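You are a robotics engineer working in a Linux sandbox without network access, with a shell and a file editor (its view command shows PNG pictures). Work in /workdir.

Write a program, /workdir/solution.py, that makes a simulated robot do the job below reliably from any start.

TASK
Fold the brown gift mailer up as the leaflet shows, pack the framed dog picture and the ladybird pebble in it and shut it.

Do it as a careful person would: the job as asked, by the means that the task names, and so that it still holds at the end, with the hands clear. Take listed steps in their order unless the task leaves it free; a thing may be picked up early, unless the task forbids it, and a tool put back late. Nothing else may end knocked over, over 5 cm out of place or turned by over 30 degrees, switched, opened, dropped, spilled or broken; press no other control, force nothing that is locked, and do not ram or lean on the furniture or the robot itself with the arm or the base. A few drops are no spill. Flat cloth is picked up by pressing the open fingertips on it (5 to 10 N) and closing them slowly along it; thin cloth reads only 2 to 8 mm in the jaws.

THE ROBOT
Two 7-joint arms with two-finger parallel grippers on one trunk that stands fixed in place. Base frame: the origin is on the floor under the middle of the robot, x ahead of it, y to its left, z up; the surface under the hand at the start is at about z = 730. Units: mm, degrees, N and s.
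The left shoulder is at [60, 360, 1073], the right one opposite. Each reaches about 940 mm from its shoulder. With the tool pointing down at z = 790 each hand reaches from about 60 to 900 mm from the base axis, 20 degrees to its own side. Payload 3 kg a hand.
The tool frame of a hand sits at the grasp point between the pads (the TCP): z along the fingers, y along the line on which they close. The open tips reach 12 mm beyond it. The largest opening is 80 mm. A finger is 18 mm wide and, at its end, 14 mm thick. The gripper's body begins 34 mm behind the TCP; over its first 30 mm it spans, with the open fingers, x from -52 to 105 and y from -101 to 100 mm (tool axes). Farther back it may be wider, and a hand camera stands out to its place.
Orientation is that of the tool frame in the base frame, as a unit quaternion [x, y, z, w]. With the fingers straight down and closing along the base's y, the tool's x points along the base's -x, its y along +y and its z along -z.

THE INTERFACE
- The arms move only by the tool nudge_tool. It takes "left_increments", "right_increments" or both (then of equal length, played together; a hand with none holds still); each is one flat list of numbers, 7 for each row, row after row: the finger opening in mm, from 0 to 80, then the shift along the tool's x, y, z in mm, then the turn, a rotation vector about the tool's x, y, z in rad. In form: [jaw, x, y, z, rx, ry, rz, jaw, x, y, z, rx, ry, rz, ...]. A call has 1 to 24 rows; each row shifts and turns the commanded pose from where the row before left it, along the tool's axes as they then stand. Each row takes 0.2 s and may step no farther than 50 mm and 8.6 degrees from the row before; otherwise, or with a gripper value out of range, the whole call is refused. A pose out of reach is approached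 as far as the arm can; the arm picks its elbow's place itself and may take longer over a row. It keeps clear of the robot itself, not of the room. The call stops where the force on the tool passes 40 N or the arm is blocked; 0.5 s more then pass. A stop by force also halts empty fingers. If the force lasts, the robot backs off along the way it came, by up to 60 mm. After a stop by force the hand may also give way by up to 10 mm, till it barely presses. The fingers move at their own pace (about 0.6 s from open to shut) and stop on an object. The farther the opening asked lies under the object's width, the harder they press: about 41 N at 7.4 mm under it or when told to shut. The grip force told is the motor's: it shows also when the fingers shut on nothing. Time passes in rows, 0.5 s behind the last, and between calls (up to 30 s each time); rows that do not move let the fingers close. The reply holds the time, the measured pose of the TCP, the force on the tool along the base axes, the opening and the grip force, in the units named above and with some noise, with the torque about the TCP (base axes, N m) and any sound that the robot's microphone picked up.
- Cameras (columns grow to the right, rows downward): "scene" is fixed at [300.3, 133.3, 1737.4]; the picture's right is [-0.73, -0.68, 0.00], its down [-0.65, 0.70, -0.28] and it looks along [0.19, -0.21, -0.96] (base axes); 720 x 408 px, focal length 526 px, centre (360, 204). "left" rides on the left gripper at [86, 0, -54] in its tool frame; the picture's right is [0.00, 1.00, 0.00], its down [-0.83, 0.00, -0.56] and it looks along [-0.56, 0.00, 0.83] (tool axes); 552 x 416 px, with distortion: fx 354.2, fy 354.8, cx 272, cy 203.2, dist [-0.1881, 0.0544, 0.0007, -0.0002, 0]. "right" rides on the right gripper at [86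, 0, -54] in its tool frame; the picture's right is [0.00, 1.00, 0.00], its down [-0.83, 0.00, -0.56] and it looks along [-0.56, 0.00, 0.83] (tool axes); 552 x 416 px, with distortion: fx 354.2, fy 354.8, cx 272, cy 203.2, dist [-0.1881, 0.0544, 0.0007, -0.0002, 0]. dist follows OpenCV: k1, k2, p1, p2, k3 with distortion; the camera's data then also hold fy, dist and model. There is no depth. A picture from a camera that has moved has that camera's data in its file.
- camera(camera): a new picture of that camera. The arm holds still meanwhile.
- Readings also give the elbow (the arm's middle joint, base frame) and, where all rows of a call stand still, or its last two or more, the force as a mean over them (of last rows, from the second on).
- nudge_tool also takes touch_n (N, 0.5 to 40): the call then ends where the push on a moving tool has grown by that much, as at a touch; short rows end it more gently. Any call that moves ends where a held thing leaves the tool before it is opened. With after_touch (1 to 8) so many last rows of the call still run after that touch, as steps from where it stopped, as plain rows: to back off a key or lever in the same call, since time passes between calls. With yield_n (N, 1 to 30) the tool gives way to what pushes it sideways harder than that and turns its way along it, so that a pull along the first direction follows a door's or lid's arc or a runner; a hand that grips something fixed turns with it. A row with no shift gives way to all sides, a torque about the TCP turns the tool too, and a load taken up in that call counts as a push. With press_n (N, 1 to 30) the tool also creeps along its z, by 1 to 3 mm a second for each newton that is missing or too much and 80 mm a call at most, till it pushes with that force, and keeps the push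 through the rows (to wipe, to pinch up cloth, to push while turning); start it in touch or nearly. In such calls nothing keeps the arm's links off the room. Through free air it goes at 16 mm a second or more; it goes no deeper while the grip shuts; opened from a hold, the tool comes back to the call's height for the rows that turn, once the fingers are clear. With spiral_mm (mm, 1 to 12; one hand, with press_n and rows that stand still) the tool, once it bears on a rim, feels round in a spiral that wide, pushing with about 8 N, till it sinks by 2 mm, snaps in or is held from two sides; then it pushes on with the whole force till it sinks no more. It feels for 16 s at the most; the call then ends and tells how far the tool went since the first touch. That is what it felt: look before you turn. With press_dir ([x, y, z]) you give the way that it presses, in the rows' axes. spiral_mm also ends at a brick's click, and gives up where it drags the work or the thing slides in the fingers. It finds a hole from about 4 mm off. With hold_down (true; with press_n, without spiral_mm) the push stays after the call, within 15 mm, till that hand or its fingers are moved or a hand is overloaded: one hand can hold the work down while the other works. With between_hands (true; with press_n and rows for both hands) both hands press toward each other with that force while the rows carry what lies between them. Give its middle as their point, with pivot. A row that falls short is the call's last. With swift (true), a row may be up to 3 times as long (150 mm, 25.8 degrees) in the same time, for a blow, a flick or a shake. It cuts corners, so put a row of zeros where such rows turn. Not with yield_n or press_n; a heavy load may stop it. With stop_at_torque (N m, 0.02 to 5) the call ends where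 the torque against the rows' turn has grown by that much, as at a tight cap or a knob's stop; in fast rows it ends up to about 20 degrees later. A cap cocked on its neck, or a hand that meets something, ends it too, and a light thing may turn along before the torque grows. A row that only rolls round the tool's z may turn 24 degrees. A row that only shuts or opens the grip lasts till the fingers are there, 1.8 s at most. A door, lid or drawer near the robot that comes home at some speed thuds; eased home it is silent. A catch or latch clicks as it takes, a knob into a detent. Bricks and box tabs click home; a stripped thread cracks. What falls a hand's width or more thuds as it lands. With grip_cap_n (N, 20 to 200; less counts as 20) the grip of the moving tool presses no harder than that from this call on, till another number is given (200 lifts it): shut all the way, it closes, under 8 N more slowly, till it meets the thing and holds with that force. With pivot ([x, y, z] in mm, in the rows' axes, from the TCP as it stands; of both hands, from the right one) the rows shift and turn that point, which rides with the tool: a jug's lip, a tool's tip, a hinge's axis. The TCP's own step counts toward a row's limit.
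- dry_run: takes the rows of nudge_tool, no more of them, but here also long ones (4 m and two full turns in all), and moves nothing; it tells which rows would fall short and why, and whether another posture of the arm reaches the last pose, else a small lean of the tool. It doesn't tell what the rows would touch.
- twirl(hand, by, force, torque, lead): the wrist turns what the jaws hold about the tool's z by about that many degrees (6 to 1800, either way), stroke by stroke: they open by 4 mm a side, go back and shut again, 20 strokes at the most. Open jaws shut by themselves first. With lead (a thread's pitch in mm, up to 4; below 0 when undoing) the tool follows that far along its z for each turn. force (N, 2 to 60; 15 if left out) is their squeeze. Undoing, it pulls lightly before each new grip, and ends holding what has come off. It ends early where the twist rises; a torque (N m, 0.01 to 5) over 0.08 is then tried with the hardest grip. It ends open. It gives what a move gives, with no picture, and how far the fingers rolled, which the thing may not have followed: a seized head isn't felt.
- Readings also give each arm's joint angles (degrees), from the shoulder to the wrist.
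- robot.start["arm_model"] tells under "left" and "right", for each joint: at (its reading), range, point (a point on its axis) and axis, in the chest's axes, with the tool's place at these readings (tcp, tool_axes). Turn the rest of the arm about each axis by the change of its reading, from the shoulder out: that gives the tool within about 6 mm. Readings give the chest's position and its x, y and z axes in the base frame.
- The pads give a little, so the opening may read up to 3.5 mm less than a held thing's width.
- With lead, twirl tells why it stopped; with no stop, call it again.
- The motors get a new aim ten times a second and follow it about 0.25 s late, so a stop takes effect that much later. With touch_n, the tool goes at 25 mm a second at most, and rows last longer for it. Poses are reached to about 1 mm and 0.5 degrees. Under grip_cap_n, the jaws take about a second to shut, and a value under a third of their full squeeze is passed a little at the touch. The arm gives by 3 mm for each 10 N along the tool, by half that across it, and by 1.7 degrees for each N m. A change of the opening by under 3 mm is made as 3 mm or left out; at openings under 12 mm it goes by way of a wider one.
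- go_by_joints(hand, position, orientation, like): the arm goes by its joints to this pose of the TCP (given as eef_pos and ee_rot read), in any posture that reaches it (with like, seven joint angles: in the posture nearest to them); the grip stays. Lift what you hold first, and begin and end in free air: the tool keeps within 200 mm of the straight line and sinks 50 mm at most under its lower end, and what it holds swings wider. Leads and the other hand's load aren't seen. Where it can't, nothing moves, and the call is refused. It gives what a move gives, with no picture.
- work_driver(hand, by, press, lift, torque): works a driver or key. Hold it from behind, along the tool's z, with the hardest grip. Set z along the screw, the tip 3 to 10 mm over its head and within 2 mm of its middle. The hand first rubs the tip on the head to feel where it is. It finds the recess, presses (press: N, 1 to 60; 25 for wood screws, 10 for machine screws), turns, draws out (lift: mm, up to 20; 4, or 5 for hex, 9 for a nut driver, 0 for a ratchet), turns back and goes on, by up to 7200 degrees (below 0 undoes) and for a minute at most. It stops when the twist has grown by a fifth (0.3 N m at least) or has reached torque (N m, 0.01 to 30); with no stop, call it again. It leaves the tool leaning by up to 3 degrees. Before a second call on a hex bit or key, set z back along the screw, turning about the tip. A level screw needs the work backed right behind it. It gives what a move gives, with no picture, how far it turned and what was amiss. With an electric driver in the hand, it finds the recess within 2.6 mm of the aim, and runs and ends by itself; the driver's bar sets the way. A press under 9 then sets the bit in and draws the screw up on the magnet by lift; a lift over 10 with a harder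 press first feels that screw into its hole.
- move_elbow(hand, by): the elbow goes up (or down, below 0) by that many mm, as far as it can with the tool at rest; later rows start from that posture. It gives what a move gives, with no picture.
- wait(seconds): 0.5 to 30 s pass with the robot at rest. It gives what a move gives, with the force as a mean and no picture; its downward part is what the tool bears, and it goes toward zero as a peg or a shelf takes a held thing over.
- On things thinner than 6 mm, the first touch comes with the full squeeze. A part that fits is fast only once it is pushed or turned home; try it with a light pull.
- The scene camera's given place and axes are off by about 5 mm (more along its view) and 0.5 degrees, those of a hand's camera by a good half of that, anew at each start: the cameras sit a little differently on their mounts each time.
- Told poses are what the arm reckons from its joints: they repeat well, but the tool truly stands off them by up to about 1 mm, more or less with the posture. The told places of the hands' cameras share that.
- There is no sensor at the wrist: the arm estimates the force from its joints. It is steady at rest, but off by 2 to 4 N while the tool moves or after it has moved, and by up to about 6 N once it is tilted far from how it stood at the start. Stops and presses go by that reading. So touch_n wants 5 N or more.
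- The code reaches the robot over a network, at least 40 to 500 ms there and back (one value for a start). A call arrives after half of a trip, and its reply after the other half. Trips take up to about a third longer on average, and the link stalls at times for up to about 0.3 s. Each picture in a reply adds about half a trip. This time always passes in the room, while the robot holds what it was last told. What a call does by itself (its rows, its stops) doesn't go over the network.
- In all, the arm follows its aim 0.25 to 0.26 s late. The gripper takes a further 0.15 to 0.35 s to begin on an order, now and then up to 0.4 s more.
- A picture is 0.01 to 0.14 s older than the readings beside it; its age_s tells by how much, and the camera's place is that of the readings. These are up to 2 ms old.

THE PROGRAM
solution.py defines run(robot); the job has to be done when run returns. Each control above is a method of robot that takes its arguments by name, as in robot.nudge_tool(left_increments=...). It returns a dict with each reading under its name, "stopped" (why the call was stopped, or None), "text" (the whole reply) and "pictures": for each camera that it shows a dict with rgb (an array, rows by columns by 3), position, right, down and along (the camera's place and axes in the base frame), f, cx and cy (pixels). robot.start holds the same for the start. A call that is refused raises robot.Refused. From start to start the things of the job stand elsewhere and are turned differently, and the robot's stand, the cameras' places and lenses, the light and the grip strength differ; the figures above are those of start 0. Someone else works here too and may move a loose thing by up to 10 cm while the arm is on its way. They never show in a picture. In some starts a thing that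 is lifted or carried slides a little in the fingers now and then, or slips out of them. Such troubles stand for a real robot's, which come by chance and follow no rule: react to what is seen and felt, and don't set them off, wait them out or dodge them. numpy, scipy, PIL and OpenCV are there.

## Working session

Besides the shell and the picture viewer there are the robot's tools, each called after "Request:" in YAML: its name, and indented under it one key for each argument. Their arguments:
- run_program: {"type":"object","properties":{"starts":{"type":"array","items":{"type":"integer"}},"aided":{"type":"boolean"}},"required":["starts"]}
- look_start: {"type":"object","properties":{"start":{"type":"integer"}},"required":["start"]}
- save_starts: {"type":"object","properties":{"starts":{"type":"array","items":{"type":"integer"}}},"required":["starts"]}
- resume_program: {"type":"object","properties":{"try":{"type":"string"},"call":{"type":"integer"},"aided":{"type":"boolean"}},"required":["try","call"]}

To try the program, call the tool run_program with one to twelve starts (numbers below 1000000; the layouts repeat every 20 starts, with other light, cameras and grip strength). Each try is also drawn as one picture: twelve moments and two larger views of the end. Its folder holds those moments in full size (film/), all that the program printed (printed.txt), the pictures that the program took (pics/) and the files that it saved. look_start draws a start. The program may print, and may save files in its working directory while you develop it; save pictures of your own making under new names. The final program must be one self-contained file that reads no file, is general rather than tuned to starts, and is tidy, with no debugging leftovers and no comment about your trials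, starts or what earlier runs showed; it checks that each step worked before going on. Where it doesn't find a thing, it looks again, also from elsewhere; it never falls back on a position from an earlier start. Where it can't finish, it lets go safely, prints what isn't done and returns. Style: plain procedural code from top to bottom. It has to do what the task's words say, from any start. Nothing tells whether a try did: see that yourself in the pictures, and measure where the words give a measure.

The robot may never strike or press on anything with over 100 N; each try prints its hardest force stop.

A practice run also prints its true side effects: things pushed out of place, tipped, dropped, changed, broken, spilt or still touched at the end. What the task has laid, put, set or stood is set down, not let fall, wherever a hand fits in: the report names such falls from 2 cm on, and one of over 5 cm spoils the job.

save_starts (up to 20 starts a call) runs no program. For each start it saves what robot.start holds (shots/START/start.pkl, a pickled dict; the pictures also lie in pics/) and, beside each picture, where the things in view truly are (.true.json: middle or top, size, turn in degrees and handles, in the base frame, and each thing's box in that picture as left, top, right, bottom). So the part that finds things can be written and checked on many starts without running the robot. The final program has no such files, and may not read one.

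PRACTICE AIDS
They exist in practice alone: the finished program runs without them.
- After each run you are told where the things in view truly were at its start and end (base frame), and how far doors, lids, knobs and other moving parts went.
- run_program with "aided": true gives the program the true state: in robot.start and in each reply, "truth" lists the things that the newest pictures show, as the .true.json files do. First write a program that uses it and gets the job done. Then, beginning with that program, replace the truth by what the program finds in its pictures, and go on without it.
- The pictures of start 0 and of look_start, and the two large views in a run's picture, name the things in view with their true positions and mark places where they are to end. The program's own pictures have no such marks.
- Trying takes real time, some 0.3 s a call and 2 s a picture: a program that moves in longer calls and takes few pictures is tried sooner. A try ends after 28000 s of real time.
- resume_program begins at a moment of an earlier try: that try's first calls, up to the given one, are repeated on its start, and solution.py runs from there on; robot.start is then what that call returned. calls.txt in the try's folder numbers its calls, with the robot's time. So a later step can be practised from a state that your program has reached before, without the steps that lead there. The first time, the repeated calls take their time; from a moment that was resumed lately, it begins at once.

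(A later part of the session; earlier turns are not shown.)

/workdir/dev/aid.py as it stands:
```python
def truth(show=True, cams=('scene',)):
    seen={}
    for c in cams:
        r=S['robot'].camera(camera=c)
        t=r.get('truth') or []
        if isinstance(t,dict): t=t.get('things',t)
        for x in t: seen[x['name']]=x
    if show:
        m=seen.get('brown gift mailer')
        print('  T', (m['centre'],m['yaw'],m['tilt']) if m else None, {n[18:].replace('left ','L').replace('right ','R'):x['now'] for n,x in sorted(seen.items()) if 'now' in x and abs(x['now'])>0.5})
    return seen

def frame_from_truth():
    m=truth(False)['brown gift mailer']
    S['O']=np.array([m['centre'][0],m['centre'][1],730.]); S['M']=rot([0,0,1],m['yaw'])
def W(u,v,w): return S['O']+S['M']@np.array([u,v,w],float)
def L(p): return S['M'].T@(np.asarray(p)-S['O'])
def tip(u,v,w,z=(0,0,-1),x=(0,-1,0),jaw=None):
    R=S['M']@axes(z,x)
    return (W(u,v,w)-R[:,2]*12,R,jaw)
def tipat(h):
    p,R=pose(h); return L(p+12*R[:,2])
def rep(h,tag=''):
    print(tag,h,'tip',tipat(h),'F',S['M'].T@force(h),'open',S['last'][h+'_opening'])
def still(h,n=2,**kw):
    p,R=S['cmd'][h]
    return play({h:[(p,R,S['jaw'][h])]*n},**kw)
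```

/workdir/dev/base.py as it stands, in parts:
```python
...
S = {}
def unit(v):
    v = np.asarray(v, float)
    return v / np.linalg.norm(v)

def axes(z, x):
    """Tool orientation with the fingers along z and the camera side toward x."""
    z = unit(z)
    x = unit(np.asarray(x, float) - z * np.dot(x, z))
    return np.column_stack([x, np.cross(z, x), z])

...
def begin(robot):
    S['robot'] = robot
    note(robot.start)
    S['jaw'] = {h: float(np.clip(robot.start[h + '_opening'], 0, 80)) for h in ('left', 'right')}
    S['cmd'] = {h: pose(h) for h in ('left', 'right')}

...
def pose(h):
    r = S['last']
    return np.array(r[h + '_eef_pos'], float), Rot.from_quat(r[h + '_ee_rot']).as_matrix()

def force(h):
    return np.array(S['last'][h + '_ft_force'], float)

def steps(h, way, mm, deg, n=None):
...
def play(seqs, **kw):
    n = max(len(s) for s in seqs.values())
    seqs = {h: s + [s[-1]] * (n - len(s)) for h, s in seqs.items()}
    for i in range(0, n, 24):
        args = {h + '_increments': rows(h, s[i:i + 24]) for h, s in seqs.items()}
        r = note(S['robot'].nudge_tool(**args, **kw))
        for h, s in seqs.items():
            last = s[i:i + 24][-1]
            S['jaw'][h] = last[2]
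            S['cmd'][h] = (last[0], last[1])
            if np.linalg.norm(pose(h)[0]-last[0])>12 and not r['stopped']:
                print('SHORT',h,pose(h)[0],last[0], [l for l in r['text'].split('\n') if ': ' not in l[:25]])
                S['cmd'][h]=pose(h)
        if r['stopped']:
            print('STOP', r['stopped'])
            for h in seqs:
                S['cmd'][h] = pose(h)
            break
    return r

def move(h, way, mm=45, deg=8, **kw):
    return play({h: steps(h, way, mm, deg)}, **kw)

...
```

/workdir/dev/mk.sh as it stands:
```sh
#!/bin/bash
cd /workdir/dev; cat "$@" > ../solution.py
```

Request:
run_program:
  starts: [13]
  aided: true

```text
start 13: the program ran to its end; ended at 66 s after 46 calls; force stops 1, the hardest at 40 N; side effects: gift box left side is still touched; picture: runs/006_start13/film.png
truly, at the start (base frame, mm): brown gift mailer middle [452.0, -41.0, 731.0], turned -94.0 degrees; framed dog picture middle [523.0, -290.0, 738.0], turned -141.0 degrees; brown gift mailer inside top [456.0, -41.0, 733.0], turned -94.0 degrees; ladybird pebble middle [536.0, 242.0, 740.0], turned -96.0 degrees; brown gift mailer right inner wall middle [438.0, -218.0, 731.0], turned to -0.0 degrees (shut 90.0, open 0.0); brown gift mailer left lid wing middle [619.0, 40.0, 731.0], turned to 0.0 degrees (shut 90.0, open 0.0); brown gift mailer right wall top middle [441.0, -187.0, 731.0], turned to -0.0 degrees (shut 90.0, open 0.0); brown gift mailer left back ear middle [539.0, 55.0, 731.0], turned to 0.0 degrees (shut 90.0, open 0.0); brown gift mailer right outer wall middle [443.0, -154.0, 731.0], turned to -0.0 degrees (shut 90.0, open 0.0); brown gift mailer right back ear middle [523.0, -149.0,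 731.0], turned to 0.0 degrees (shut 90.0, open 0.0); brown gift mailer left inner wall middle [465.0, 136.0, 731.0], turned to -0.0 degrees (shut 90.0, open 0.0); brown gift mailer left wall top middle [463.0, 104.0, 731.0], turned to -0.0 degrees (shut 90.0, open 0.0); brown gift mailer left outer wall middle [460.0, 72.0, 731.0], turned to -0.0 degrees (shut 90.0, open 0.0); brown gift mailer right lid wing middle [605.0, -146.0, 731.0], turned to 0.0 degrees (shut 90.0, open 0.0); brown gift mailer right front ear middle [365.0, -137.0, 731.0], turned to -0.0 degrees (shut 90.0, open 0.0); mailer leaflet middle [871.0, 3.0, 863.0], turned -89.0 degrees
truly, at the end (base frame, mm): brown gift mailer middle [454.0, -40.0, 732.0], turned -93.0 degrees; framed dog picture middle [523.0, -290.0, 738.0], turned -141.0 degrees; brown gift mailer inside top [458.0, -40.0, 733.0], turned -93.0 degrees; ladybird pebble middle [536.0, 242.0, 740.0], turned -96.0 degrees; brown gift mailer left outer wall middle [461.0, 73.0, 731.0], turned to 0.1 degrees (shut 90.0, open 0.0); brown gift mailer left wall top middle [462.0, 106.0, 731.0], turned to 0.3 degrees (shut 90.0, open 0.0); brown gift mailer left back ear middle [539.0, 58.0, 732.0], turned to 0.6 degrees (shut 90.0, open 0.0); brown gift mailer front wall middle [374.0, -35.0, 732.0], turned to 0.5 degrees (shut 90.0, open 0.0); brown gift mailer right front ear middle [369.0, -138.0, 732.0], turned to 0.0 degrees (shut 90.0, open 0.0); brown gift mailer left inner wall middle [464.0, 138.0, 732.0], turned to -0.0 degrees (shut 90.0, open 0.0); brown gift mailer left front ear middle [381.0, 67.0, 732.0], turned to 0.6 degrees (shut 90.0, open 0.0); brown gift mailer right outer wall middle [448.0, -153.0, 732.0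], turned to -0.3 degrees (shut 90.0, open 0.0); brown gift mailer back wall middle [535.0, -45.0, 732.0], turned to 0.0 degrees (shut 90.0, open 0.0); brown gift mailer right wall top middle [446.0, -186.0, 732.0], turned to 0.0 degrees (shut 90.0, open 0.0); brown gift mailer left lid wing middle [620.0, 44.0, 732.0], turned to 1.1 degrees (shut 90.0, open 0.0); brown gift mailer right inner wall middle [444.0, -218.0, 732.0], turned to 0.1 degrees (shut 90.0, open 0.0)
truly, parts that move: brown gift mailer right inner wall turns from 90 (shut) to 0 (open) degrees: -0 at the start, -0 to 0.1 on the way, 0.1 at the end; brown gift mailer left lid wing turns from 90 (shut) to 0 (open) degrees: 0 at the start, 0 to 3.5 on the way, 1.1 at the end; brown gift mailer right wall top turns from 90 (shut) to 0 (open) degrees: -0 at the start, -0 to -0 on the way, 0 at the end; brown gift mailer left back ear turns from 90 (shut) to 0 (open) degrees: 0 at the start, 0 to 7.5 on the way, 0.6 at the end; brown gift mailer right outer wall turns from 90 (shut) to 0 (open) degrees: -0 at the start, -0.3 to 0.1 on the way, -0.3 at the end; brown gift mailer right back ear turns from 90 (shut) to 0 (open) degrees: 0 at the start, 0 to 0 on the way, 0 at the end; brown gift mailer left inner wall turns from 90 (shut) to 0 (open) degrees: -0 at the start, -0 to -0 on the way, -0 at the end; brown gift mailer left wall top turns from 90 (shut) to 0 (open) degrees: -0 at the start, -0 to 0.3 on the way, 0.3 at the end
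 left tip [-0.6 -0.1  3.7] F [0.7 0.1 1.6] open 80.0
 left tip [-28.6 -16.4   3.5] F [1.5 0.8 4.2] open 79.9
  T ([448.0, -36.0, 732.0], -94.0, 0) {}
 left tip [-0.1 -1.   3.4] F [-0.9 -1.7 10.9] open 80.0
STOP stopped in row 4 (left hand): the force on the tool passed its limit at 40 N (the readings are from after the stop); the commanded pose is now the measured one
 left tip [7.6 3.7 3.6] F [0.4 0.7 1.9] open 79.9
  T ([450.0, -39.0, 731.0], -95.0, 0) {}
 left tip [-94.7   9.9   7.5] F [ 0.7 -2.4 20.8] open 40.1
 right tip [  51.  -122.6    0.7] F [-0.5 -5.   0. ] open 0.0
 left tip [-94.7  10.3   7.5] F [ 0.9 -1.7 21.2] open 40.1
 right tip [  51.2 -116.7   27.6] F [ 1.6 -4.9 -1.1] open 0.0
  T ([454.0, -39.0, 743.0], -93.0, 8) {'back wall': 1.4, 'front wall': 7.8, 'Lback ear': 7.5, 'Lfront ear': 7.0, 'Llid wing': 3.5, 'Louter wall': 8.2}
60 right tip [ 50.  -96.9  39.5] F [ 0.3 -2.1 -0.2] open 0.0
  T ([454.0, -40.0, 732.0], -93.0, 0) {'Lback ear': 0.6, 'Lfront ear': 0.7, 'Llid wing': 1.1}
  T ([454.0, -40.0, 732.0], -93.0, 0) {'Lback ear': 0.6, 'Lfront ear': 0.6, 'Llid wing': 1.1}
90 right tip [ 50.1 -67.4  45.8] F [ 0.9 -2.  -0.8] open 0.0
  T ([454.0, -40.0, 732.0], -93.0, 0) {'Lback ear': 0.6, 'Lfront ear': 0.6, 'Llid wing': 1.1}
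  T ([454.0, -40.0, 732.0], -93.0, 0) {'Lback ear': 0.6, 'Lfront ear': 0.6, 'Llid wing': 1.1}
110 right tip [ 50.5 -51.4  43.4] F [ 0.2  0.  -1. ] open 0.0
  T ([454.0, -40.0, 732.0], -93.0, 0) {'Lback ear': 0.6, 'Lfront ear': 0.6, 'Llid wing': 1.1}
  T ([454.0, -40.0, 732.0], -93.0, 0) {'Lback ear': 0.6, 'Lfront ear': 0.6, 'Llid wing': 1.1}
120 right tip [ 50.7 -44.5  39.8] F [-1.1 -0.8 -0.9] open 0.0
  T ([454.0, -40.0, 732.0], -93.0, 0) {'Lback ear': 0.6, 'Lfront ear': 0.6, 'Llid wing': 1.1}
  T ([454.0, -40.0, 732.0], -93.0, 0) {'Lback ear': 0.6, 'Lfront ear': 0.6, 'Llid wing': 1.1}
135 right tip [ 50.5 -35.1  32.5] F [ 0.3 -0.7 -0.3] open 0.0
  T ([454.0, -40.0, 732.0], -93.0, 0) {'Lback ear': 0.6, 'Lfront ear': 0.6, 'Llid wing': 1.1}
  T ([454.0, -40.0, 732.0], -93.0, 0) {'Lback ear': 0.6, 'Lfront ear': 0.6, 'Llid wing': 1.1}
150 right tip [ 50.3 -27.6  23. ] F [-0.9 -2.  -0.3] open 0.0
  T ([454.0, -40.0, 732.0], -93.0, 0) {'Lback ear': 0.6, 'Lfront ear': 0.6, 'Llid wing': 1.1}
  T ([454.0, -40.0, 732.0], -93.0, 0) {'Lback ear': 0.6, 'Lfront ear': 0.6, 'Llid wing': 1.1}
```

```bash
cd /workdir/dev && cat > e5.py <<'EOF'
def run(robot):
    begin(robot)
    frame_from_truth()
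    def lean(a,d):   # top of the hand leans toward d
        a=np.radians(a); return (-np.sin(a)*d[0],-np.sin(a)*d[1],-np.cos(a))
    XF=(0,-1,0)
    zt=lean(25,(0,1))
    play({'left':steps('left',[tip(-40,35,80,z=zt,x=XF,jaw=0)],45,8),'right':steps('right',[tip(50,-135,100,x=XF,jaw=0)],45,8)})
    move('left',[tip(-40,35,12,z=zt,x=XF,jaw=0)])
    still('left',4,press_n=15,hold_down=True,press_dir=list(pose('left')[1].T@[0,0,-1])); rep('left')
    U=50
    move('right',[tip(U,-135,1,x=XF)])
    move('right',[tip(U,-110.5-9+2.5,1,x=XF)],mm=3); still('right'); rep('right'); rep('left')
    rad=59-2.5
    way=[tip(U,-51.5-9-rad*np.cos(t),1+rad*np.sin(t),x=XF) for t in np.radians([5,10,15,20,25,30])]
    move('right',way,mm=3); rep('right'); truth()
    def at(a,r=45):
        t=np.radians(a); ln=np.clip((a-30)*0.5,0,28)
        z=np.array(lean(ln,(0,-1))); x=axes(z,XF)[:,0]
        c=np.array([U,-51.5-r*np.cos(t)-1.5*np.sin(t),1.5+r*np.sin(t)-1.5*np.cos(t)])
        if a+ln<90:
            c=np.array([U,-51.5-59*np.cos(t)-1.5,1.5+59*np.sin(t)])+z*10
        c=c+9*x
        return tip(*c,z=z,x=XF)
    prev=35
    for a in (60,90,110,120,135,150):
        move('right',[at(b) for b in range(prev,a+1,5)],mm=8); rep('right',a); truth()
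        move('right',[at(b) for b in range(a,max(a-60,20),-10)],mm=12); truth(); prev=max(a-50,30)
EOF
./mk.sh base.py aid.py e5.py
```

```text
(no output)
```

Request:
run_program:
  starts: [13]
  aided: true

```text
start 13: the program ran to its end; ended at 46 s after 33 calls; force stops 0; side effects: gift box is still touched; picture: runs/007_start13/film.png
truly, at the start (base frame, mm): brown gift mailer middle [452.0, -41.0, 731.0], turned -94.0 degrees; framed dog picture middle [523.0, -290.0, 738.0], turned -141.0 degrees; brown gift mailer inside top [456.0, -41.0, 733.0], turned -94.0 degrees; ladybird pebble middle [536.0, 242.0, 740.0], turned -96.0 degrees; brown gift mailer right inner wall middle [438.0, -218.0, 731.0], turned to -0.0 degrees (shut 90.0, open 0.0); brown gift mailer left lid wing middle [619.0, 40.0, 731.0], turned to 0.0 degrees (shut 90.0, open 0.0); brown gift mailer right wall top middle [441.0, -187.0, 731.0], turned to -0.0 degrees (shut 90.0, open 0.0); brown gift mailer left back ear middle [539.0, 55.0, 731.0], turned to 0.0 degrees (shut 90.0, open 0.0); brown gift mailer right outer wall middle [443.0, -154.0, 731.0], turned to -0.0 degrees (shut 90.0, open 0.0); brown gift mailer right back ear middle [523.0, -149.0, 731.0], turned to 0.0 degrees (shut 90.0, open 0.0); brown gift mailer left inner wall middle [465.0, 136.0, 731.0], turned to -0.0 degrees (shut 90.0, open 0.0); brown gift mailer left wall top middle [463.0, 104.0, 731.0], turned to -0.0 degrees (shut 90.0, open 0.0); brown gift mailer left outer wall middle [460.0, 72.0, 731.0], turned to -0.0 degrees (shut 90.0, open 0.0); brown gift mailer right lid wing middle [605.0, -146.0, 731.0], turned to 0.0 degrees (shut 90.0, open 0.0); brown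 gift mailer right front ear middle [365.0, -137.0, 731.0], turned to -0.0 degrees (shut 90.0, open 0.0); mailer leaflet middle [871.0, 3.0, 863.0], turned -89.0 degrees
truly, at the end (base frame, mm): brown gift mailer middle [454.0, -42.0, 731.0], turned -94.0 degrees; framed dog picture middle [523.0, -290.0, 738.0], turned -141.0 degrees; brown gift mailer inside top [458.0, -43.0, 733.0], turned -94.0 degrees; ladybird pebble middle [536.0, 242.0, 740.0], turned -96.0 degrees; brown gift mailer back wall middle [535.0, -48.0, 731.0], turned to 0.0 degrees (shut 90.0, open 0.0); brown gift mailer front wall middle [373.0, -37.0, 732.0], turned to 0.5 degrees (shut 90.0, open 0.0); brown gift mailer left back ear middle [540.0, 55.0, 732.0], turned to 0.0 degrees (shut 90.0, open 0.0); brown gift mailer right front ear middle [368.0, -139.0, 732.0], turned to 0.0 degrees (shut 90.0, open 0.0); brown gift mailer left outer wall middle [461.0, 70.0, 732.0], turned to 0.0 degrees (shut 90.0, open 0.0); brown gift mailer right outer wall middle [446.0, -155.0, 732.0], turned to 0.0 degrees (shut 90.0, open 0.0); brown gift mailer right wall top middle [444.0, -188.0, 732.0], turned to -0.0 degrees (shut 90.0, open 0.0); brown gift mailer lid middle [614.0, -53.0, 732.0], turned to -0.0 degrees (shut 90.0, open 0.0); brown gift mailer left lid wing middle [620.0, 40.0, 732.0], turned to 0.0 degrees (shut 90.0, open 0.0); brown gift mailer left front ear middle [381.0, 65.0, 732.0], turned to 0.0 degrees (shut 90.0, open 0.0); brown gift mailer left inner wall middle [466.0, 135.0, 732.0], turned to -0.0 degrees (shut 90.0, open 0.0); brown gift mailer right back ear middle [526.0, -150.0, 732.0], turned to 0.0 degrees (shut 90.0, open 0.0)
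truly, parts that move: brown gift mailer right inner wall turns from 90 (shut) to 0 (open) degrees: -0 at the start, -0 to -0 on the way, -0 at the end; brown gift mailer left lid wing turns from 90 (shut) to 0 (open) degrees: 0 at the start, 0 to 0 on the way, 0 at the end; brown gift mailer right wall top turns from 90 (shut) to 0 (open) degrees: -0 at the start, -0 to -0 on the way, -0 at the end; brown gift mailer left back ear turns from 90 (shut) to 0 (open) degrees: 0 at the start, 0 to 0 on the way, 0 at the end; brown gift mailer right outer wall turns from 90 (shut) to 0 (open) degrees: -0 at the start, -0 to -0 on the way, 0 at the end; brown gift mailer right back ear turns from 90 (shut) to 0 (open) degrees: 0 at the start, 0 to 0 on the way, 0 at the end; brown gift mailer left inner wall turns from 90 (shut) to 0 (open) degrees: -0 at the start, -0 to -0 on the way, -0 at the end; brown gift mailer left wall top turns from 90 (shut) to 0 (open) degrees: -0 at the start, -0 to -0 on the way, -0 at the end
 left tip [-39.5  35.3   6.7] F [-2.7 -4.4 15.4] open 0.0
 right tip [  50.4 -118.1    1. ] F [ 0.6 -3.5 -1. ] open 0.0
 left tip [-39.4  36.2   6.7] F [-2.6 -4.  15.3] open 0.0
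 right tip [  50.1 -110.3   29.9] F [1.8 0.4 0.4] open 0.0
  T ([454.0, -42.0, 731.0], -94.0, 0) {}
60 right tip [ 50.6 -89.2  40.8] F [ 1.4 -2.5  0.8] open 0.0
  T ([454.0, -42.0, 731.0], -94.0, 0) {}
  T ([454.0, -42.0, 731.0], -94.0, 0) {}
90 right tip [ 49.7 -61.8  43.4] F [ 0.9 -2.  -0.2] open 0.0
  T ([454.0, -42.0, 731.0], -94.0, 0) {}
  T ([454.0, -42.0, 731.0], -94.0, 0) {}
110 right tip [ 50.3 -46.2  40.6] F [0.2 0.5 0.1] open 0.0
  T ([454.0, -42.0, 731.0], -94.0, 0) {}
  T ([454.0, -42.0, 731.0], -94.0, 0) {}
120 right tip [ 50.1 -38.8  37.2] F [ 0.6 -0.9 -1.4] open 0.0
  T ([454.0, -42.0, 731.0], -94.0, 0) {}
  T ([454.0, -42.0, 731.0], -94.0, 0) {}
135 right tip [ 50.1 -29.5  30.4] F [ 2.1 -0.6 -0.7] open 0.0
  T ([454.0, -42.0, 731.0], -94.0, 0) {}
  T ([454.0, -42.0, 731.0], -94.0, 0) {}
150 right tip [ 50.4 -22.2  21.2] F [ 0.2 -1.5 -1.3] open 0.0
  T ([454.0, -42.0, 731.0], -94.0, 0) {}
  T ([454.0, -42.0, 731.0], -94.0, 0) {}
```

```bash
cd /workdir/dev && cat >> aid.py <<'EOF'
def lean(a,d):   # top of the hand leans toward d
    a=np.radians(a); return np.array([-np.sin(a)*d[0],-np.sin(a)*d[1],-np.cos(a)])
def sync(h): S['cmd'][h]=pose(h)
def tdir(h,d): return [float(x) for x in S['cmd'][h][1].T@S['M']@unit(d)]
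EOF
cat > e5.py <<'EOF'
def run(robot):
    begin(robot)
    frame_from_truth()
    XF=(0,-1,0)
    zt=lean(20,(0,1))
    play({'left':steps('left',[tip(-40,35,80,z=zt,x=XF,jaw=0)],45,8),'right':steps('right',[tip(50,-135,100,x=XF,jaw=0)],45,8)})
    move('left',[tip(-40,35,12,z=zt,x=XF,jaw=0)])
    move('left',[tip(-40,35,-1,z=zt,x=XF,jaw=0)],mm=3); rep('left')
    U=30
    for mode,val in (('f',4),('f',6),('f',8),('p',2),('p',3),('p',4),('f',6)):
        frame_from_truth()
        move('right',[tip(U,-130,20,x=XF),tip(U,-130,1,x=XF),tip(U,-121,1,x=XF)],mm=10); f0=force('right')
        if mode=='f':
            still('right',5,press_n=val,press_dir=tdir('right',(0,1,0))); rep('right',(mode,val,S['M'].T@f0)); sync('right')
            v0=tipat('right')[1]
            way=[tip(U,v0+59*(1-np.cos(t)),1+59*np.sin(t),x=XF) for t in np.radians([3,6,10,15,20])]
            move('right',way,mm=6,press_n=val,press_dir=tdir('right',(0,1,0))); sync('right')
        else:
            move('right',[tip(U,-119.5+val,1,x=XF)],mm=3); rep('right',(mode,val,S['M'].T@f0))
            way=[tip(U,-119.5+val+59*(1-np.cos(t)),1+59*np.sin(t),x=XF) for t in np.radians([3,6,10,15,20])]
            move('right',way,mm=6)
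        rep('right'); rep('left'); truth()
        u,v,w=tipat('right'); move('right',[tip(U,-135,w,x=XF)])
EOF
./mk.sh base.py aid.py e5.py
```

```text
(no output)
```

Request:
run_program:
  starts: [13]
  aided: true

```text
start 13: the program ran to its end; ended at 50 s after 46 calls; force stops 0; side effects: gift box is still touched; picture: runs/008_start13/film.png
truly, at the start (base frame, mm): brown gift mailer middle [452.0, -41.0, 731.0], turned -94.0 degrees; framed dog picture middle [523.0, -290.0, 738.0], turned -141.0 degrees; brown gift mailer inside top [456.0, -41.0, 733.0], turned -94.0 degrees; ladybird pebble middle [536.0, 242.0, 740.0], turned -96.0 degrees; brown gift mailer right inner wall middle [438.0, -218.0, 731.0], turned to -0.0 degrees (shut 90.0, open 0.0); brown gift mailer left lid wing middle [619.0, 40.0, 731.0], turned to 0.0 degrees (shut 90.0, open 0.0); brown gift mailer right wall top middle [441.0, -187.0, 731.0], turned to -0.0 degrees (shut 90.0, open 0.0); brown gift mailer left back ear middle [539.0, 55.0, 731.0], turned to 0.0 degrees (shut 90.0, open 0.0); brown gift mailer right outer wall middle [443.0, -154.0, 731.0], turned to -0.0 degrees (shut 90.0, open 0.0); brown gift mailer right back ear middle [523.0, -149.0, 731.0], turned to 0.0 degrees (shut 90.0, open 0.0); brown gift mailer left inner wall middle [465.0, 136.0, 731.0], turned to -0.0 degrees (shut 90.0, open 0.0); brown gift mailer left wall top middle [463.0, 104.0, 731.0], turned to -0.0 degrees (shut 90.0, open 0.0); brown gift mailer left outer wall middle [460.0, 72.0, 731.0], turned to -0.0 degrees (shut 90.0, open 0.0); brown gift mailer right lid wing middle [605.0, -146.0, 731.0], turned to 0.0 degrees (shut 90.0, open 0.0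); brown gift mailer right front ear middle [365.0, -137.0, 731.0], turned to -0.0 degrees (shut 90.0, open 0.0); mailer leaflet middle [871.0, 3.0, 863.0], turned -89.0 degrees
truly, at the end (base frame, mm): brown gift mailer middle [460.0, -46.0, 731.0], turned -89.0 degrees; framed dog picture middle [523.0, -290.0, 738.0], turned -141.0 degrees; brown gift mailer inside top [464.0, -46.0, 733.0], turned -89.0 degrees; ladybird pebble middle [536.0, 242.0, 740.0], turned -96.0 degrees; brown gift mailer back wall middle [541.0, -45.0, 732.0], turned to 0.1 degrees (shut 90.0, open 0.0); brown gift mailer front wall middle [379.0, -47.0, 732.0], turned to 1.3 degrees (shut 90.0, open 0.0); brown gift mailer left back ear middle [539.0, 57.0, 732.0], turned to 0.0 degrees (shut 90.0, open 0.0); brown gift mailer left outer wall middle [459.0, 67.0, 732.0], turned to 0.1 degrees (shut 90.0, open 0.0); brown gift mailer right front ear middle [382.0, -149.0, 732.0], turned to -0.0 degrees (shut 90.0, open 0.0); brown gift mailer left wall top middle [459.0, 100.0, 732.0], turned to -0.0 degrees (shut 90.0, open 0.0); brown gift mailer lid middle [621.0, -44.0, 732.0], turned to -0.0 degrees (shut 90.0, open 0.0); brown gift mailer left front ear middle [379.0, 56.0, 732.0], turned to 0.0 degrees (shut 90.0, open 0.0); brown gift mailer left lid wing middle [620.0, 49.0, 732.0], turned to 0.0 degrees (shut 90.0, open 0.0); brown gift mailer left inner wall middle [458.0, 132.0, 732.0], turned to -0.0 degrees (shut 90.0, open 0.0); brown gift mailer right back ear middle [541.0, -147.0, 732.0], turned to 0.0 degrees (shut 90.0, open 0.0); brown gift mailer right outer wall middle [461.0, -159.0, 732.0], turned to 0.0 degrees (shut 90.0, open 0.0)
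truly, parts that move: brown gift mailer right inner wall turns from 90 (shut) to 0 (open) degrees: -0 at the start, -0 to -0 on the way, -0 at the end; brown gift mailer left lid wing turns from 90 (shut) to 0 (open) degrees: 0 at the start, 0 to 0 on the way, 0 at the end; brown gift mailer right wall top turns from 90 (shut) to 0 (open) degrees: -0 at the start, -0 to -0 on the way, -0 at the end; brown gift mailer left back ear turns from 90 (shut) to 0 (open) degrees: 0 at the start, 0 to 0 on the way, 0 at the end; brown gift mailer right outer wall turns from 90 (shut) to 0 (open) degrees: -0 at the start, -0 to -0 on the way, 0 at the end; brown gift mailer right back ear turns from 90 (shut) to 0 (open) degrees: 0 at the start, 0 to 0 on the way, 0 at the end; brown gift mailer left inner wall turns from 90 (shut) to 0 (open) degrees: -0 at the start, -0 to -0 on the way, -0 at the end; brown gift mailer left wall top turns from 90 (shut) to 0 (open) degrees: -0 at the start, -0 to -0 on the way, -0 at the end
 left tip [-38.9  35.5   6. ] F [-3.  -5.4 18.2] open 0.0
('f', 4, array([ 0.8, -2.8, -1.8])) right tip [  30.  -120.     1.5] F [ 1.1 -2.6 -2. ] open 0.0
 right tip [  30.3 -116.2   20.9] F [ 1.  -0.1  0.1] open 0.0
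 left tip [-39.8  35.7   6. ] F [-2.8 -4.7 17.9] open 0.0
  T ([452.0, -42.0, 731.0], -94.0, 0) {}
('f', 6, array([-0.7, -1.6, -0.6])) right tip [  30.1 -118.     1.2] F [ 0.4 -3.5  0.6] open 0.0
 right tip [  30.3 -110.8   20.2] F [ 0.4 -1.6 -0.7] open 0.0
 left tip [-39.8  36.9   6. ] F [-2.1 -3.6 17.7] open 0.0
  T ([454.0, -42.0, 731.0], -94.0, 0) {'front wall': 1.0}
('f', 8, array([ 0.1,  0.2, -0.8])) right tip [  30.6 -116.8    0.9] F [ 2.  -7.5  0.5] open 0.0
 right tip [  30.  -108.8   21.7] F [-0.6 -1.7  0.9] open 0.0
 left tip [-39.4  36.3   6. ] F [-0.7  0.5 15.6] open 0.0
  T ([456.0, -44.0, 731.0], -92.0, 0) {'front wall': 1.3}
('p', 2, array([-0.9, -1.2,  1.4])) right tip [  29.4 -118.7    0.4] F [-0.6 -3.5 -0.4] open 0.0
 right tip [  29.2 -113.5   21.9] F [ 0.3 -2.  -2. ] open 0.0
 left tip [-40.   35.9   6.1] F [-0.2  0.7 16.3] open 0.0
  T ([457.0, -44.0, 731.0], -92.0, 0) {'front wall': 1.3}
('p', 3, array([ 0.5, -1.6,  0.5])) right tip [  29.5 -118.9    1.1] F [ 0.9 -6.9  0.5] open 0.0
 right tip [  29.  -112.7   21.6] F [-1.8  0.4 -1.8] open 0.0
 left tip [-40.   35.3   6.1] F [ 0.1  1.9 15.6] open 0.0
  T ([458.0, -45.0, 731.0], -91.0, 0) {'front wall': 1.3}
('p', 4, array([-0.5, -0.1, -1.1])) right tip [  30.3 -118.1    0.6] F [ 0.9 -6.1 -0.4] open 0.0
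 right tip [  29.3 -111.9   21.2] F [ 1.  -1.6 -1.7] open 0.0
 left tip [-40.3  35.5   6.3] F [ 0.   3.  15.1] open 0.0
  T ([460.0, -46.0, 731.0], -90.0, 0) {'front wall': 1.3}
('f', 6, array([ 0.5, -1.1,  0. ])) right tip [  30.4 -118.7    0.8] F [ 0.1 -5.3 -1.1] open 0.0
 right tip [  29.1 -113.3   21.9] F [-0.3 -2.1  0.7] open 0.0
 left tip [-40.7  34.2   6.3] F [ 0.3  3.1 14.9] open 0.0
  T ([460.0, -46.0, 731.0], -89.0, 0) {'front wall': 1.3}
```

```bash
cd /workdir/dev && cat > e5.py <<'EOF'
def run(robot):
    begin(robot)
    frame_from_truth()
    XF=(0,-1,0); XR=(1,0,0)
    zt=lean(25,(-1,0))
    play({'left':steps('left',[tip(-20,0,80,z=zt,x=XR,jaw=0)],45,8),'right':steps('right',[tip(60,-135,100,x=XR,jaw=0)],45,8)})
    move('left',[tip(-20,0,12,z=zt,x=XR,jaw=60)])
    move('left',[tip(-20,0,-3,z=zt,x=XR)],mm=3); rep('left')
    U=60
    def fin(v,w,tilt,jaw,off):
        z=lean(tilt,(0,1)); y=np.array([0,np.cos(np.radians(tilt)),-np.sin(np.radians(tilt))])
        return tip(*(np.array([U,v,w])+y*off),z=z,x=XR,jaw=jaw)
    for face,tilt,val in (('outer',0,3),('outer',0,5),('outer',5,4),('inner',-3,3),('inner',-3,5)):
        frame_from_truth()
        jaw,off=(0,-14) if face=='outer' else (80,40)
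        w0=0.3 if face=='outer' else 1.0
        move('right',[fin(-120,20,tilt,jaw,off),fin(-120,20,tilt,jaw,off),fin(-120,w0,tilt,jaw,off),fin(-113,w0,tilt,jaw,off)],mm=10); f0=force('right')
        move('right',[fin(-110.5+val,w0,tilt,jaw,off)],mm=3); rep('right',(face,tilt,val,S['M'].T@f0))
        for angs in ([3,6,10],[15,20]):
            way=[fin(-110.5+val+59*(1-np.cos(t)),w0+59*np.sin(t),tilt,jaw,off) for t in np.radians(angs)]
            move('right',way,mm=6)
            rep('right'); truth()
        rep('left')
        move('right',[fin(-125,22,tilt,jaw,off)])
EOF
./mk.sh base.py aid.py e5.py
```

```text
(no output)
```

Request:
run_program:
  starts: [13]
  aided: true

```text
start 13: the program ran to its end; ended at 47 s after 44 calls; force stops 2, the hardest at 40 N; side effects: gift box is still touched; picture: runs/009_start13/film.png
truly, at the start (base frame, mm): brown gift mailer middle [452.0, -41.0, 731.0], turned -94.0 degrees; framed dog picture middle [523.0, -290.0, 738.0], turned -141.0 degrees; brown gift mailer inside top [456.0, -41.0, 733.0], turned -94.0 degrees; ladybird pebble middle [536.0, 242.0, 740.0], turned -96.0 degrees; brown gift mailer right inner wall middle [438.0, -218.0, 731.0], turned to -0.0 degrees (shut 90.0, open 0.0); brown gift mailer left lid wing middle [619.0, 40.0, 731.0], turned to 0.0 degrees (shut 90.0, open 0.0); brown gift mailer right wall top middle [441.0, -187.0, 731.0], turned to -0.0 degrees (shut 90.0, open 0.0); brown gift mailer left back ear middle [539.0, 55.0, 731.0], turned to 0.0 degrees (shut 90.0, open 0.0); brown gift mailer right outer wall middle [443.0, -154.0, 731.0], turned to -0.0 degrees (shut 90.0, open 0.0); brown gift mailer right back ear middle [523.0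, -149.0, 731.0], turned to 0.0 degrees (shut 90.0, open 0.0); brown gift mailer left inner wall middle [465.0, 136.0, 731.0], turned to -0.0 degrees (shut 90.0, open 0.0); brown gift mailer left wall top middle [463.0, 104.0, 731.0], turned to -0.0 degrees (shut 90.0, open 0.0); brown gift mailer left outer wall middle [460.0, 72.0, 731.0], turned to -0.0 degrees (shut 90.0, open 0.0); brown gift mailer right lid wing middle [605.0, -146.0, 731.0], turned to 0.0 degrees (shut 90.0, open 0.0); brown gift mailer right front ear middle [365.0, -137.0, 731.0], turned to -0.0 degrees (shut 90.0, open 0.0); mailer leaflet middle [871.0, 3.0, 863.0], turned -89.0 degrees
truly, at the end (base frame, mm): brown gift mailer middle [461.0, -41.0, 731.0], turned -93.0 degrees; framed dog picture middle [523.0, -290.0, 738.0], turned -141.0 degrees; ladybird pebble middle [536.0, 242.0, 740.0], turned -96.0 degrees; brown gift mailer right front ear middle [376.0, -139.0, 732.0], turned to 0.0 degrees (shut 90.0, open 0.0); brown gift mailer front wall middle [380.0, -36.0, 732.0], turned to 0.0 degrees (shut 90.0, open 0.0); brown gift mailer back wall middle [542.0, -45.0, 731.0], turned to -0.0 degrees (shut 90.0, open 0.0); brown gift mailer left back ear middle [546.0, 57.0, 732.0], turned to 0.0 degrees (shut 90.0, open 0.0); brown gift mailer right outer wall middle [454.0, -154.0, 732.0], turned to 0.0 degrees (shut 90.0, open 0.0); brown gift mailer right back ear middle [534.0, -148.0, 732.0], turned to 0.0 degrees (shut 90.0, open 0.0); brown gift mailer right wall top middle [453.0, -186.0, 732.0], turned to -0.0 degrees (shut 90.0, open 0.0); brown gift mailer lid middle [621.0, -50.0, 731.0], turned to 0.0 degrees (shut 90.0, open 0.0); brown gift mailer right inner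 wall middle [451.0, -218.0, 732.0], turned to -0.0 degrees (shut 90.0, open 0.0); brown gift mailer left lid wing middle [626.0, 44.0, 732.0], turned to 0.0 degrees (shut 90.0, open 0.0); brown gift mailer right lid wing middle [616.0, -143.0, 732.0], turned to 0.0 degrees (shut 90.0, open 0.0); brown gift mailer tuck flap middle [696.0, -54.0, 731.0], turned to -0.0 degrees (shut 90.0, open 0.0); mailer leaflet middle [871.0, 3.0, 863.0], turned -89.0 degrees
truly, parts that move: brown gift mailer right inner wall turns from 90 (shut) to 0 (open) degrees: -0 at the start, -0 to -0 on the way, -0 at the end; brown gift mailer left lid wing turns from 90 (shut) to 0 (open) degrees: 0 at the start, 0 to 0 on the way, 0 at the end; brown gift mailer right wall top turns from 90 (shut) to 0 (open) degrees: -0 at the start, -0 to -0 on the way, -0 at the end; brown gift mailer left back ear turns from 90 (shut) to 0 (open) degrees: 0 at the start, 0 to 0 on the way, 0 at the end; brown gift mailer right outer wall turns from 90 (shut) to 0 (open) degrees: -0 at the start, -0 to -0 on the way, 0 at the end; brown gift mailer right back ear turns from 90 (shut) to 0 (open) degrees: 0 at the start, 0 to 0 on the way, 0 at the end; brown gift mailer left inner wall turns from 90 (shut) to 0 (open) degrees: -0 at the start, -0 to -0 on the way, -0 at the end; brown gift mailer left wall top turns from 90 (shut) to 0 (open) degrees: -0 at the start, -0 to -0 on the way, -0 at the end
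a turn about the tool's z of: [10.0, 0.0]"]
 right tip [  59.9 -132.5   23.1] F [-1.2 -0.8  0.8] open 80.0
  T ([461.0, -41.0, 731.0], -93.0, 0) {}
SHORT right [326.4 -94.  765.1] [393.3 -97.5 765.3] ['right hand out of reach, approached as far as the arm can: row 1 (row 1: the arm would meet the other arm; short by 6.0 mm and 1.0 degrees)', "right joints allow a turn about the tool's z of: [10.0, 0.0]"]
 right tip [  59.9 -132.6   23.1] F [-1.3 -0.8  0.8] open 80.0
  T ([461.0, -41.0, 731.0], -93.0, 0) {}
 left tip [-19.5  -7.7   7.1] F [0.2 1.  1. ] open 59.9
SHORT right [326.4 -94.  765.1] [372.3 -96.4 766.1] ['right hand out of reach, approached as far as the arm can: row 1 (row 1: the arm would meet the other arm; short by 23.0 mm and 4.0 degrees)', "right joints allow a turn about the tool's z of: [10.0, 0.0]"]
SHORT right [326.4 -94.  765.1] [384.3 -97.1 745.1] ['right hand out of reach, approached as far as the arm can: row 1 (row 1: the arm would meet the other arm; short by 9.0 mm and 1.0 degrees)', "right joints allow a turn about the tool's z of: [10.0, 0.0]"]
SHORT right [326.4 -94.  765.1] [391.8 -97.5 745.1] ['right hand out of reach, approached as far as the arm can: row 7 (row 7: the arm would meet the other arm; short by 3.0 mm and 0.0 degrees)', "right joints allow a turn about the tool's z of: [10.0, 0.0]"]
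('inner', -3, 5, array([-1.2, -0.8,  0.8])) right tip [  59.9 -132.6   23.1] F [-1.3 -0.8  0.8] open 80.0
SHORT right [326.4 -94.  765.1] [392.7 -97.5 755.3] ['right hand out of reach, approached as far as the arm can: row 1 (row 1: the arm would meet the other arm; short by 6.0 mm and 1.0 degrees)', "right joints allow a turn about the tool's z of: [10.0, 0.0]"]
 right tip [  59.9 -132.6   23.1] F [-1.2 -0.8  0.8] open 80.0
  T ([461.0, -41.0, 731.0], -93.0, 0) {}
SHORT right [326.4 -94.  765.1] [395.3 -97.6 765.3] ['right hand out of reach, approached as far as the arm can: row 1 (row 1: the arm would meet the other arm; short by 6.0 mm and 1.0 degrees)', "right joints allow a turn about the tool's z of: [10.0, 0.0]"]
 right tip [  59.9 -132.6   23.1] F [-1.3 -0.8  0.7] open 80.0
  T ([461.0, -41.0, 731.0], -93.0, 0) {}
 left tip [-19.5  -7.7   7.1] F [0.2 1.1 1. ] open 59.9
SHORT right [326.4 -94.  765.1] [372.3 -96.4 766.1] ['right hand out of reach, approached as far as the arm can: row 1 (row 1: the arm would meet the other arm; short by 23.0 mm and 4.0 degrees)', "right joints allow a turn about the tool's z of: [10.0, 0.0]"]
```

```bash
cd /workdir/runs/009_start13 && head -30 printed.txt | cut -c1-330
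```

```text
 left tip [-20.1   0.5   6.6] F [-2.5 -5.9 25.9] open 60.1
STOP stopped in row 13 (right hand): the force on the tool passed its limit at 40 N (the readings are from after the stop); the commanded pose is now the measured one
('outer', 0, 3, array([ 0.7, -3.3, -1.5])) right tip [  59.8 -121.3    0.3] F [ 1.2 -2.3  3.1] open 0.0
 right tip [  59.2 -120.4    9.9] F [-0.1 -2.  -1.3] open 0.0
  T ([455.0, -41.0, 731.0], -94.0, 0) {}
 right tip [  59.9 -117.9   20.2] F [-0.6 -2.4 -0.7] open 0.0
  T ([455.0, -41.0, 731.0], -94.0, 0) {}
 left tip [-20.    0.7   7.1] F [0.6 1.6 0.4] open 59.9
STOP stopped in row 5 (right hand): the force on the tool passed its limit at 40 N (the readings are from after the stop); the commanded pose is now the measured one
('outer', 0, 5, array([-0.3, -1.4,  0.1])) right tip [  60.2 -119.8    0.5] F [ 0.3 -1.4  0.4] open 0.0
 right tip [  60.5 -118.8   10.7] F [ 0.1 -1.8 -2.3] open 0.0
  T ([460.0, -41.0, 732.0], -93.0, 0) {}
 right tip [  60.9 -116.2   20.8] F [ 2.  -2.   0.8] open 0.0
  T ([460.0, -41.0, 731.0], -93.0, 0) {}
 left tip [-19.8  -3.1   7.1] F [-0.1  1.2  1.8] open 59.9
SHORT right [323.6 -94.3 743.6] [337.6 -94.7 743.5] ["right joints allow a turn about the tool's z of: [20.0, 0.0]"]
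('outer', 5, 4, array([-1.5, -2. , -0.4])) right tip [  60.4 -134.4    1.6] F [-1.5 -2.  -0.4] open 0.0
SHORT right [323.6 -94.3 743.6] [338.5 -94.7 753.7] ['right hand out of reach, approached as far as the arm can: row 1 (row 1: the arm would meet the other arm; short by 5.0 mm and 0.0 degrees)', "right joints allow a turn about the tool's z of: [20.0, 0.0]"]
 right tip [  60.4 -134.4    1.6] F [-1.5 -2.  -0.4] open 0.0
  T ([461.0, -41.0, 731.0], -93.0, 0) {}
SHORT right [323.6 -94.3 743.6] [341.2 -94.9 763.7] ['right hand out of reach, approached as far as the arm can: row 1 (row 1: the arm would meet the other arm; short by 6.0 mm and 0.0 degrees)', "right joints allow a turn about the tool's z of: [20.0, 0.0]"]
 right tip [  60.4 -134.4    1.6] F [-1.4 -2.  -0.4] open 0.0
  T ([461.0, -41.0, 731.0], -93.0, 0) {}
 left tip [-19.6  -6.7   7.1] F [-0.1  2.2  1.4] open 59.9
SHORT right [325.1 -94.2 765. ] [384.3 -97.1 745.1] ['right hand out of reach, approached as far as the arm can: row 1 (row 1: the arm would meet the other arm; short by 4.0 mm and 0.0 degrees)', "right joints allow a turn about the tool's z of: [20.0, 0.0]"]
SHORT right [326.4 -94.  765.1] [389.8 -97.3 745.1] ["right joints allow a turn about the tool's z of: [10.0, 0.0]"]
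('inner', -3, 3, array([-0.9, -1.2,  0. ])) right tip [  59.9 -132.5   23.1] F [-1.3 -0.9  0.9] open 80.0
SHORT right [326.4 -94.  765.1] [390.7 -97.4 755.3] ['right hand out of reach, approached as far as the arm can: row 1 (row 1: the arm would meet the other arm; short by 6.0 mm and 1.0 degrees)', "right joints allow a turn about the tool's z of: [10.0, 0.0]"]
 right tip [  59.9 -132.5   23.1] F [-1.2 -0.8  0.8] open 80.0
  T ([461.0, -41.0, 731.0], -93.0, 0) {}
```

View /workdir/runs/009_start13/film.png

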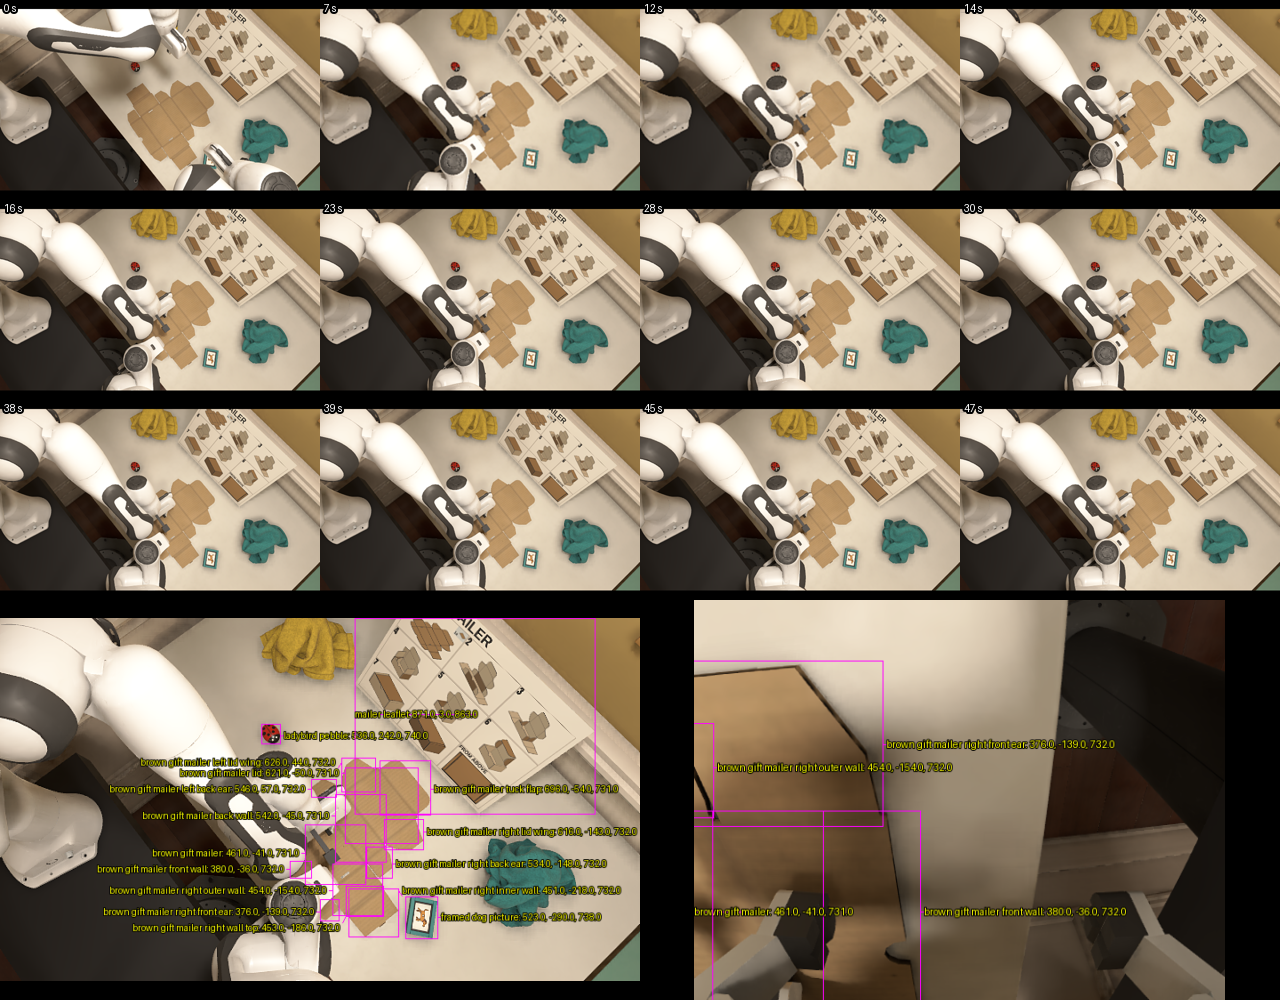

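```bash
cd /workdir/dev && python3 - <<'EOF'
s=open('base.py').read()
s=s.replace("""[l for l in r['text'].split('\\n') if ': ' not in l[:25]])""","""[l[-90:] for l in r['text'].split('\\n') if 'out of reach' in l])""")
s=s.replace("print('STOP', r['stopped'])","print('STOP', r['stopped'][:75])")
open('base.py','w').write(s)
EOF
cat > e5.py <<'EOF'
def run(robot):
    begin(robot)
    frame_from_truth()
    XF=(0,-1,0); XR=(1,0,0); XL=(-1,0,0)
    zt=lean(35,(0,1))
    H,P='right','left'
    play({H:steps(H,[tip(30,45,80,z=zt,x=XF,jaw=60)],45,8),P:steps(P,[tip(30,-175,100,x=XR,jaw=80)],45,8)})
    move(H,[tip(30,45,14,z=zt,x=XF)])
    move(H,[tip(30,45,0,z=zt,x=XF)],mm=2); rep(H)
    U=30
    def fin(v,w,tilt,jaw,off):
        z=lean(tilt,(0,1)); y=np.array([0,np.cos(np.radians(tilt)),-np.sin(np.radians(tilt))])
        return tip(*(np.array([U,v,w])+y*off),z=z,x=XR,jaw=jaw)
    for face,tilt,val in (('outer',2,3),('outer',2,5),('outer',8,4),('outer',15,4),('outer',2,8)):
        frame_from_truth()
        jaw,off=(80,-54)
        move(P,[fin(-120,20,tilt,jaw,off),fin(-120,5,tilt,jaw,off)],mm=10)
        keep=S['cmd'][H]
        move(P,[fin(-120,-3,tilt,jaw,off)],mm=1,touch_n=5)
        S['cmd'][H]=keep
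        w0=tipat(P)[2]-54*np.sin(np.radians(tilt)); print('w touch',w0); w0+=0.3
        move(P,[fin(-120,w0+1,tilt,jaw,off),fin(-113,w0+.5,tilt,jaw,off)],mm=2); f0=force(P)
        move(P,[fin(-110.5+val,w0,tilt,jaw,off)],mm=2); rep(P,(face,tilt,val,S['M'].T@f0))
        for angs in ([3,6,10],[15,20]):
            way=[fin(-110.5+val+59*(1-np.cos(t)),w0+59*np.sin(t),tilt,jaw,off) for t in np.radians(angs)]
            move(P,way,mm=6)
            rep(P); truth(cams=('scene',P))
        rep(H)
        move(P,[fin(-125,22,tilt,jaw,off)])
EOF
./mk.sh base.py aid.py e5.py
```

```text
(no output)
```

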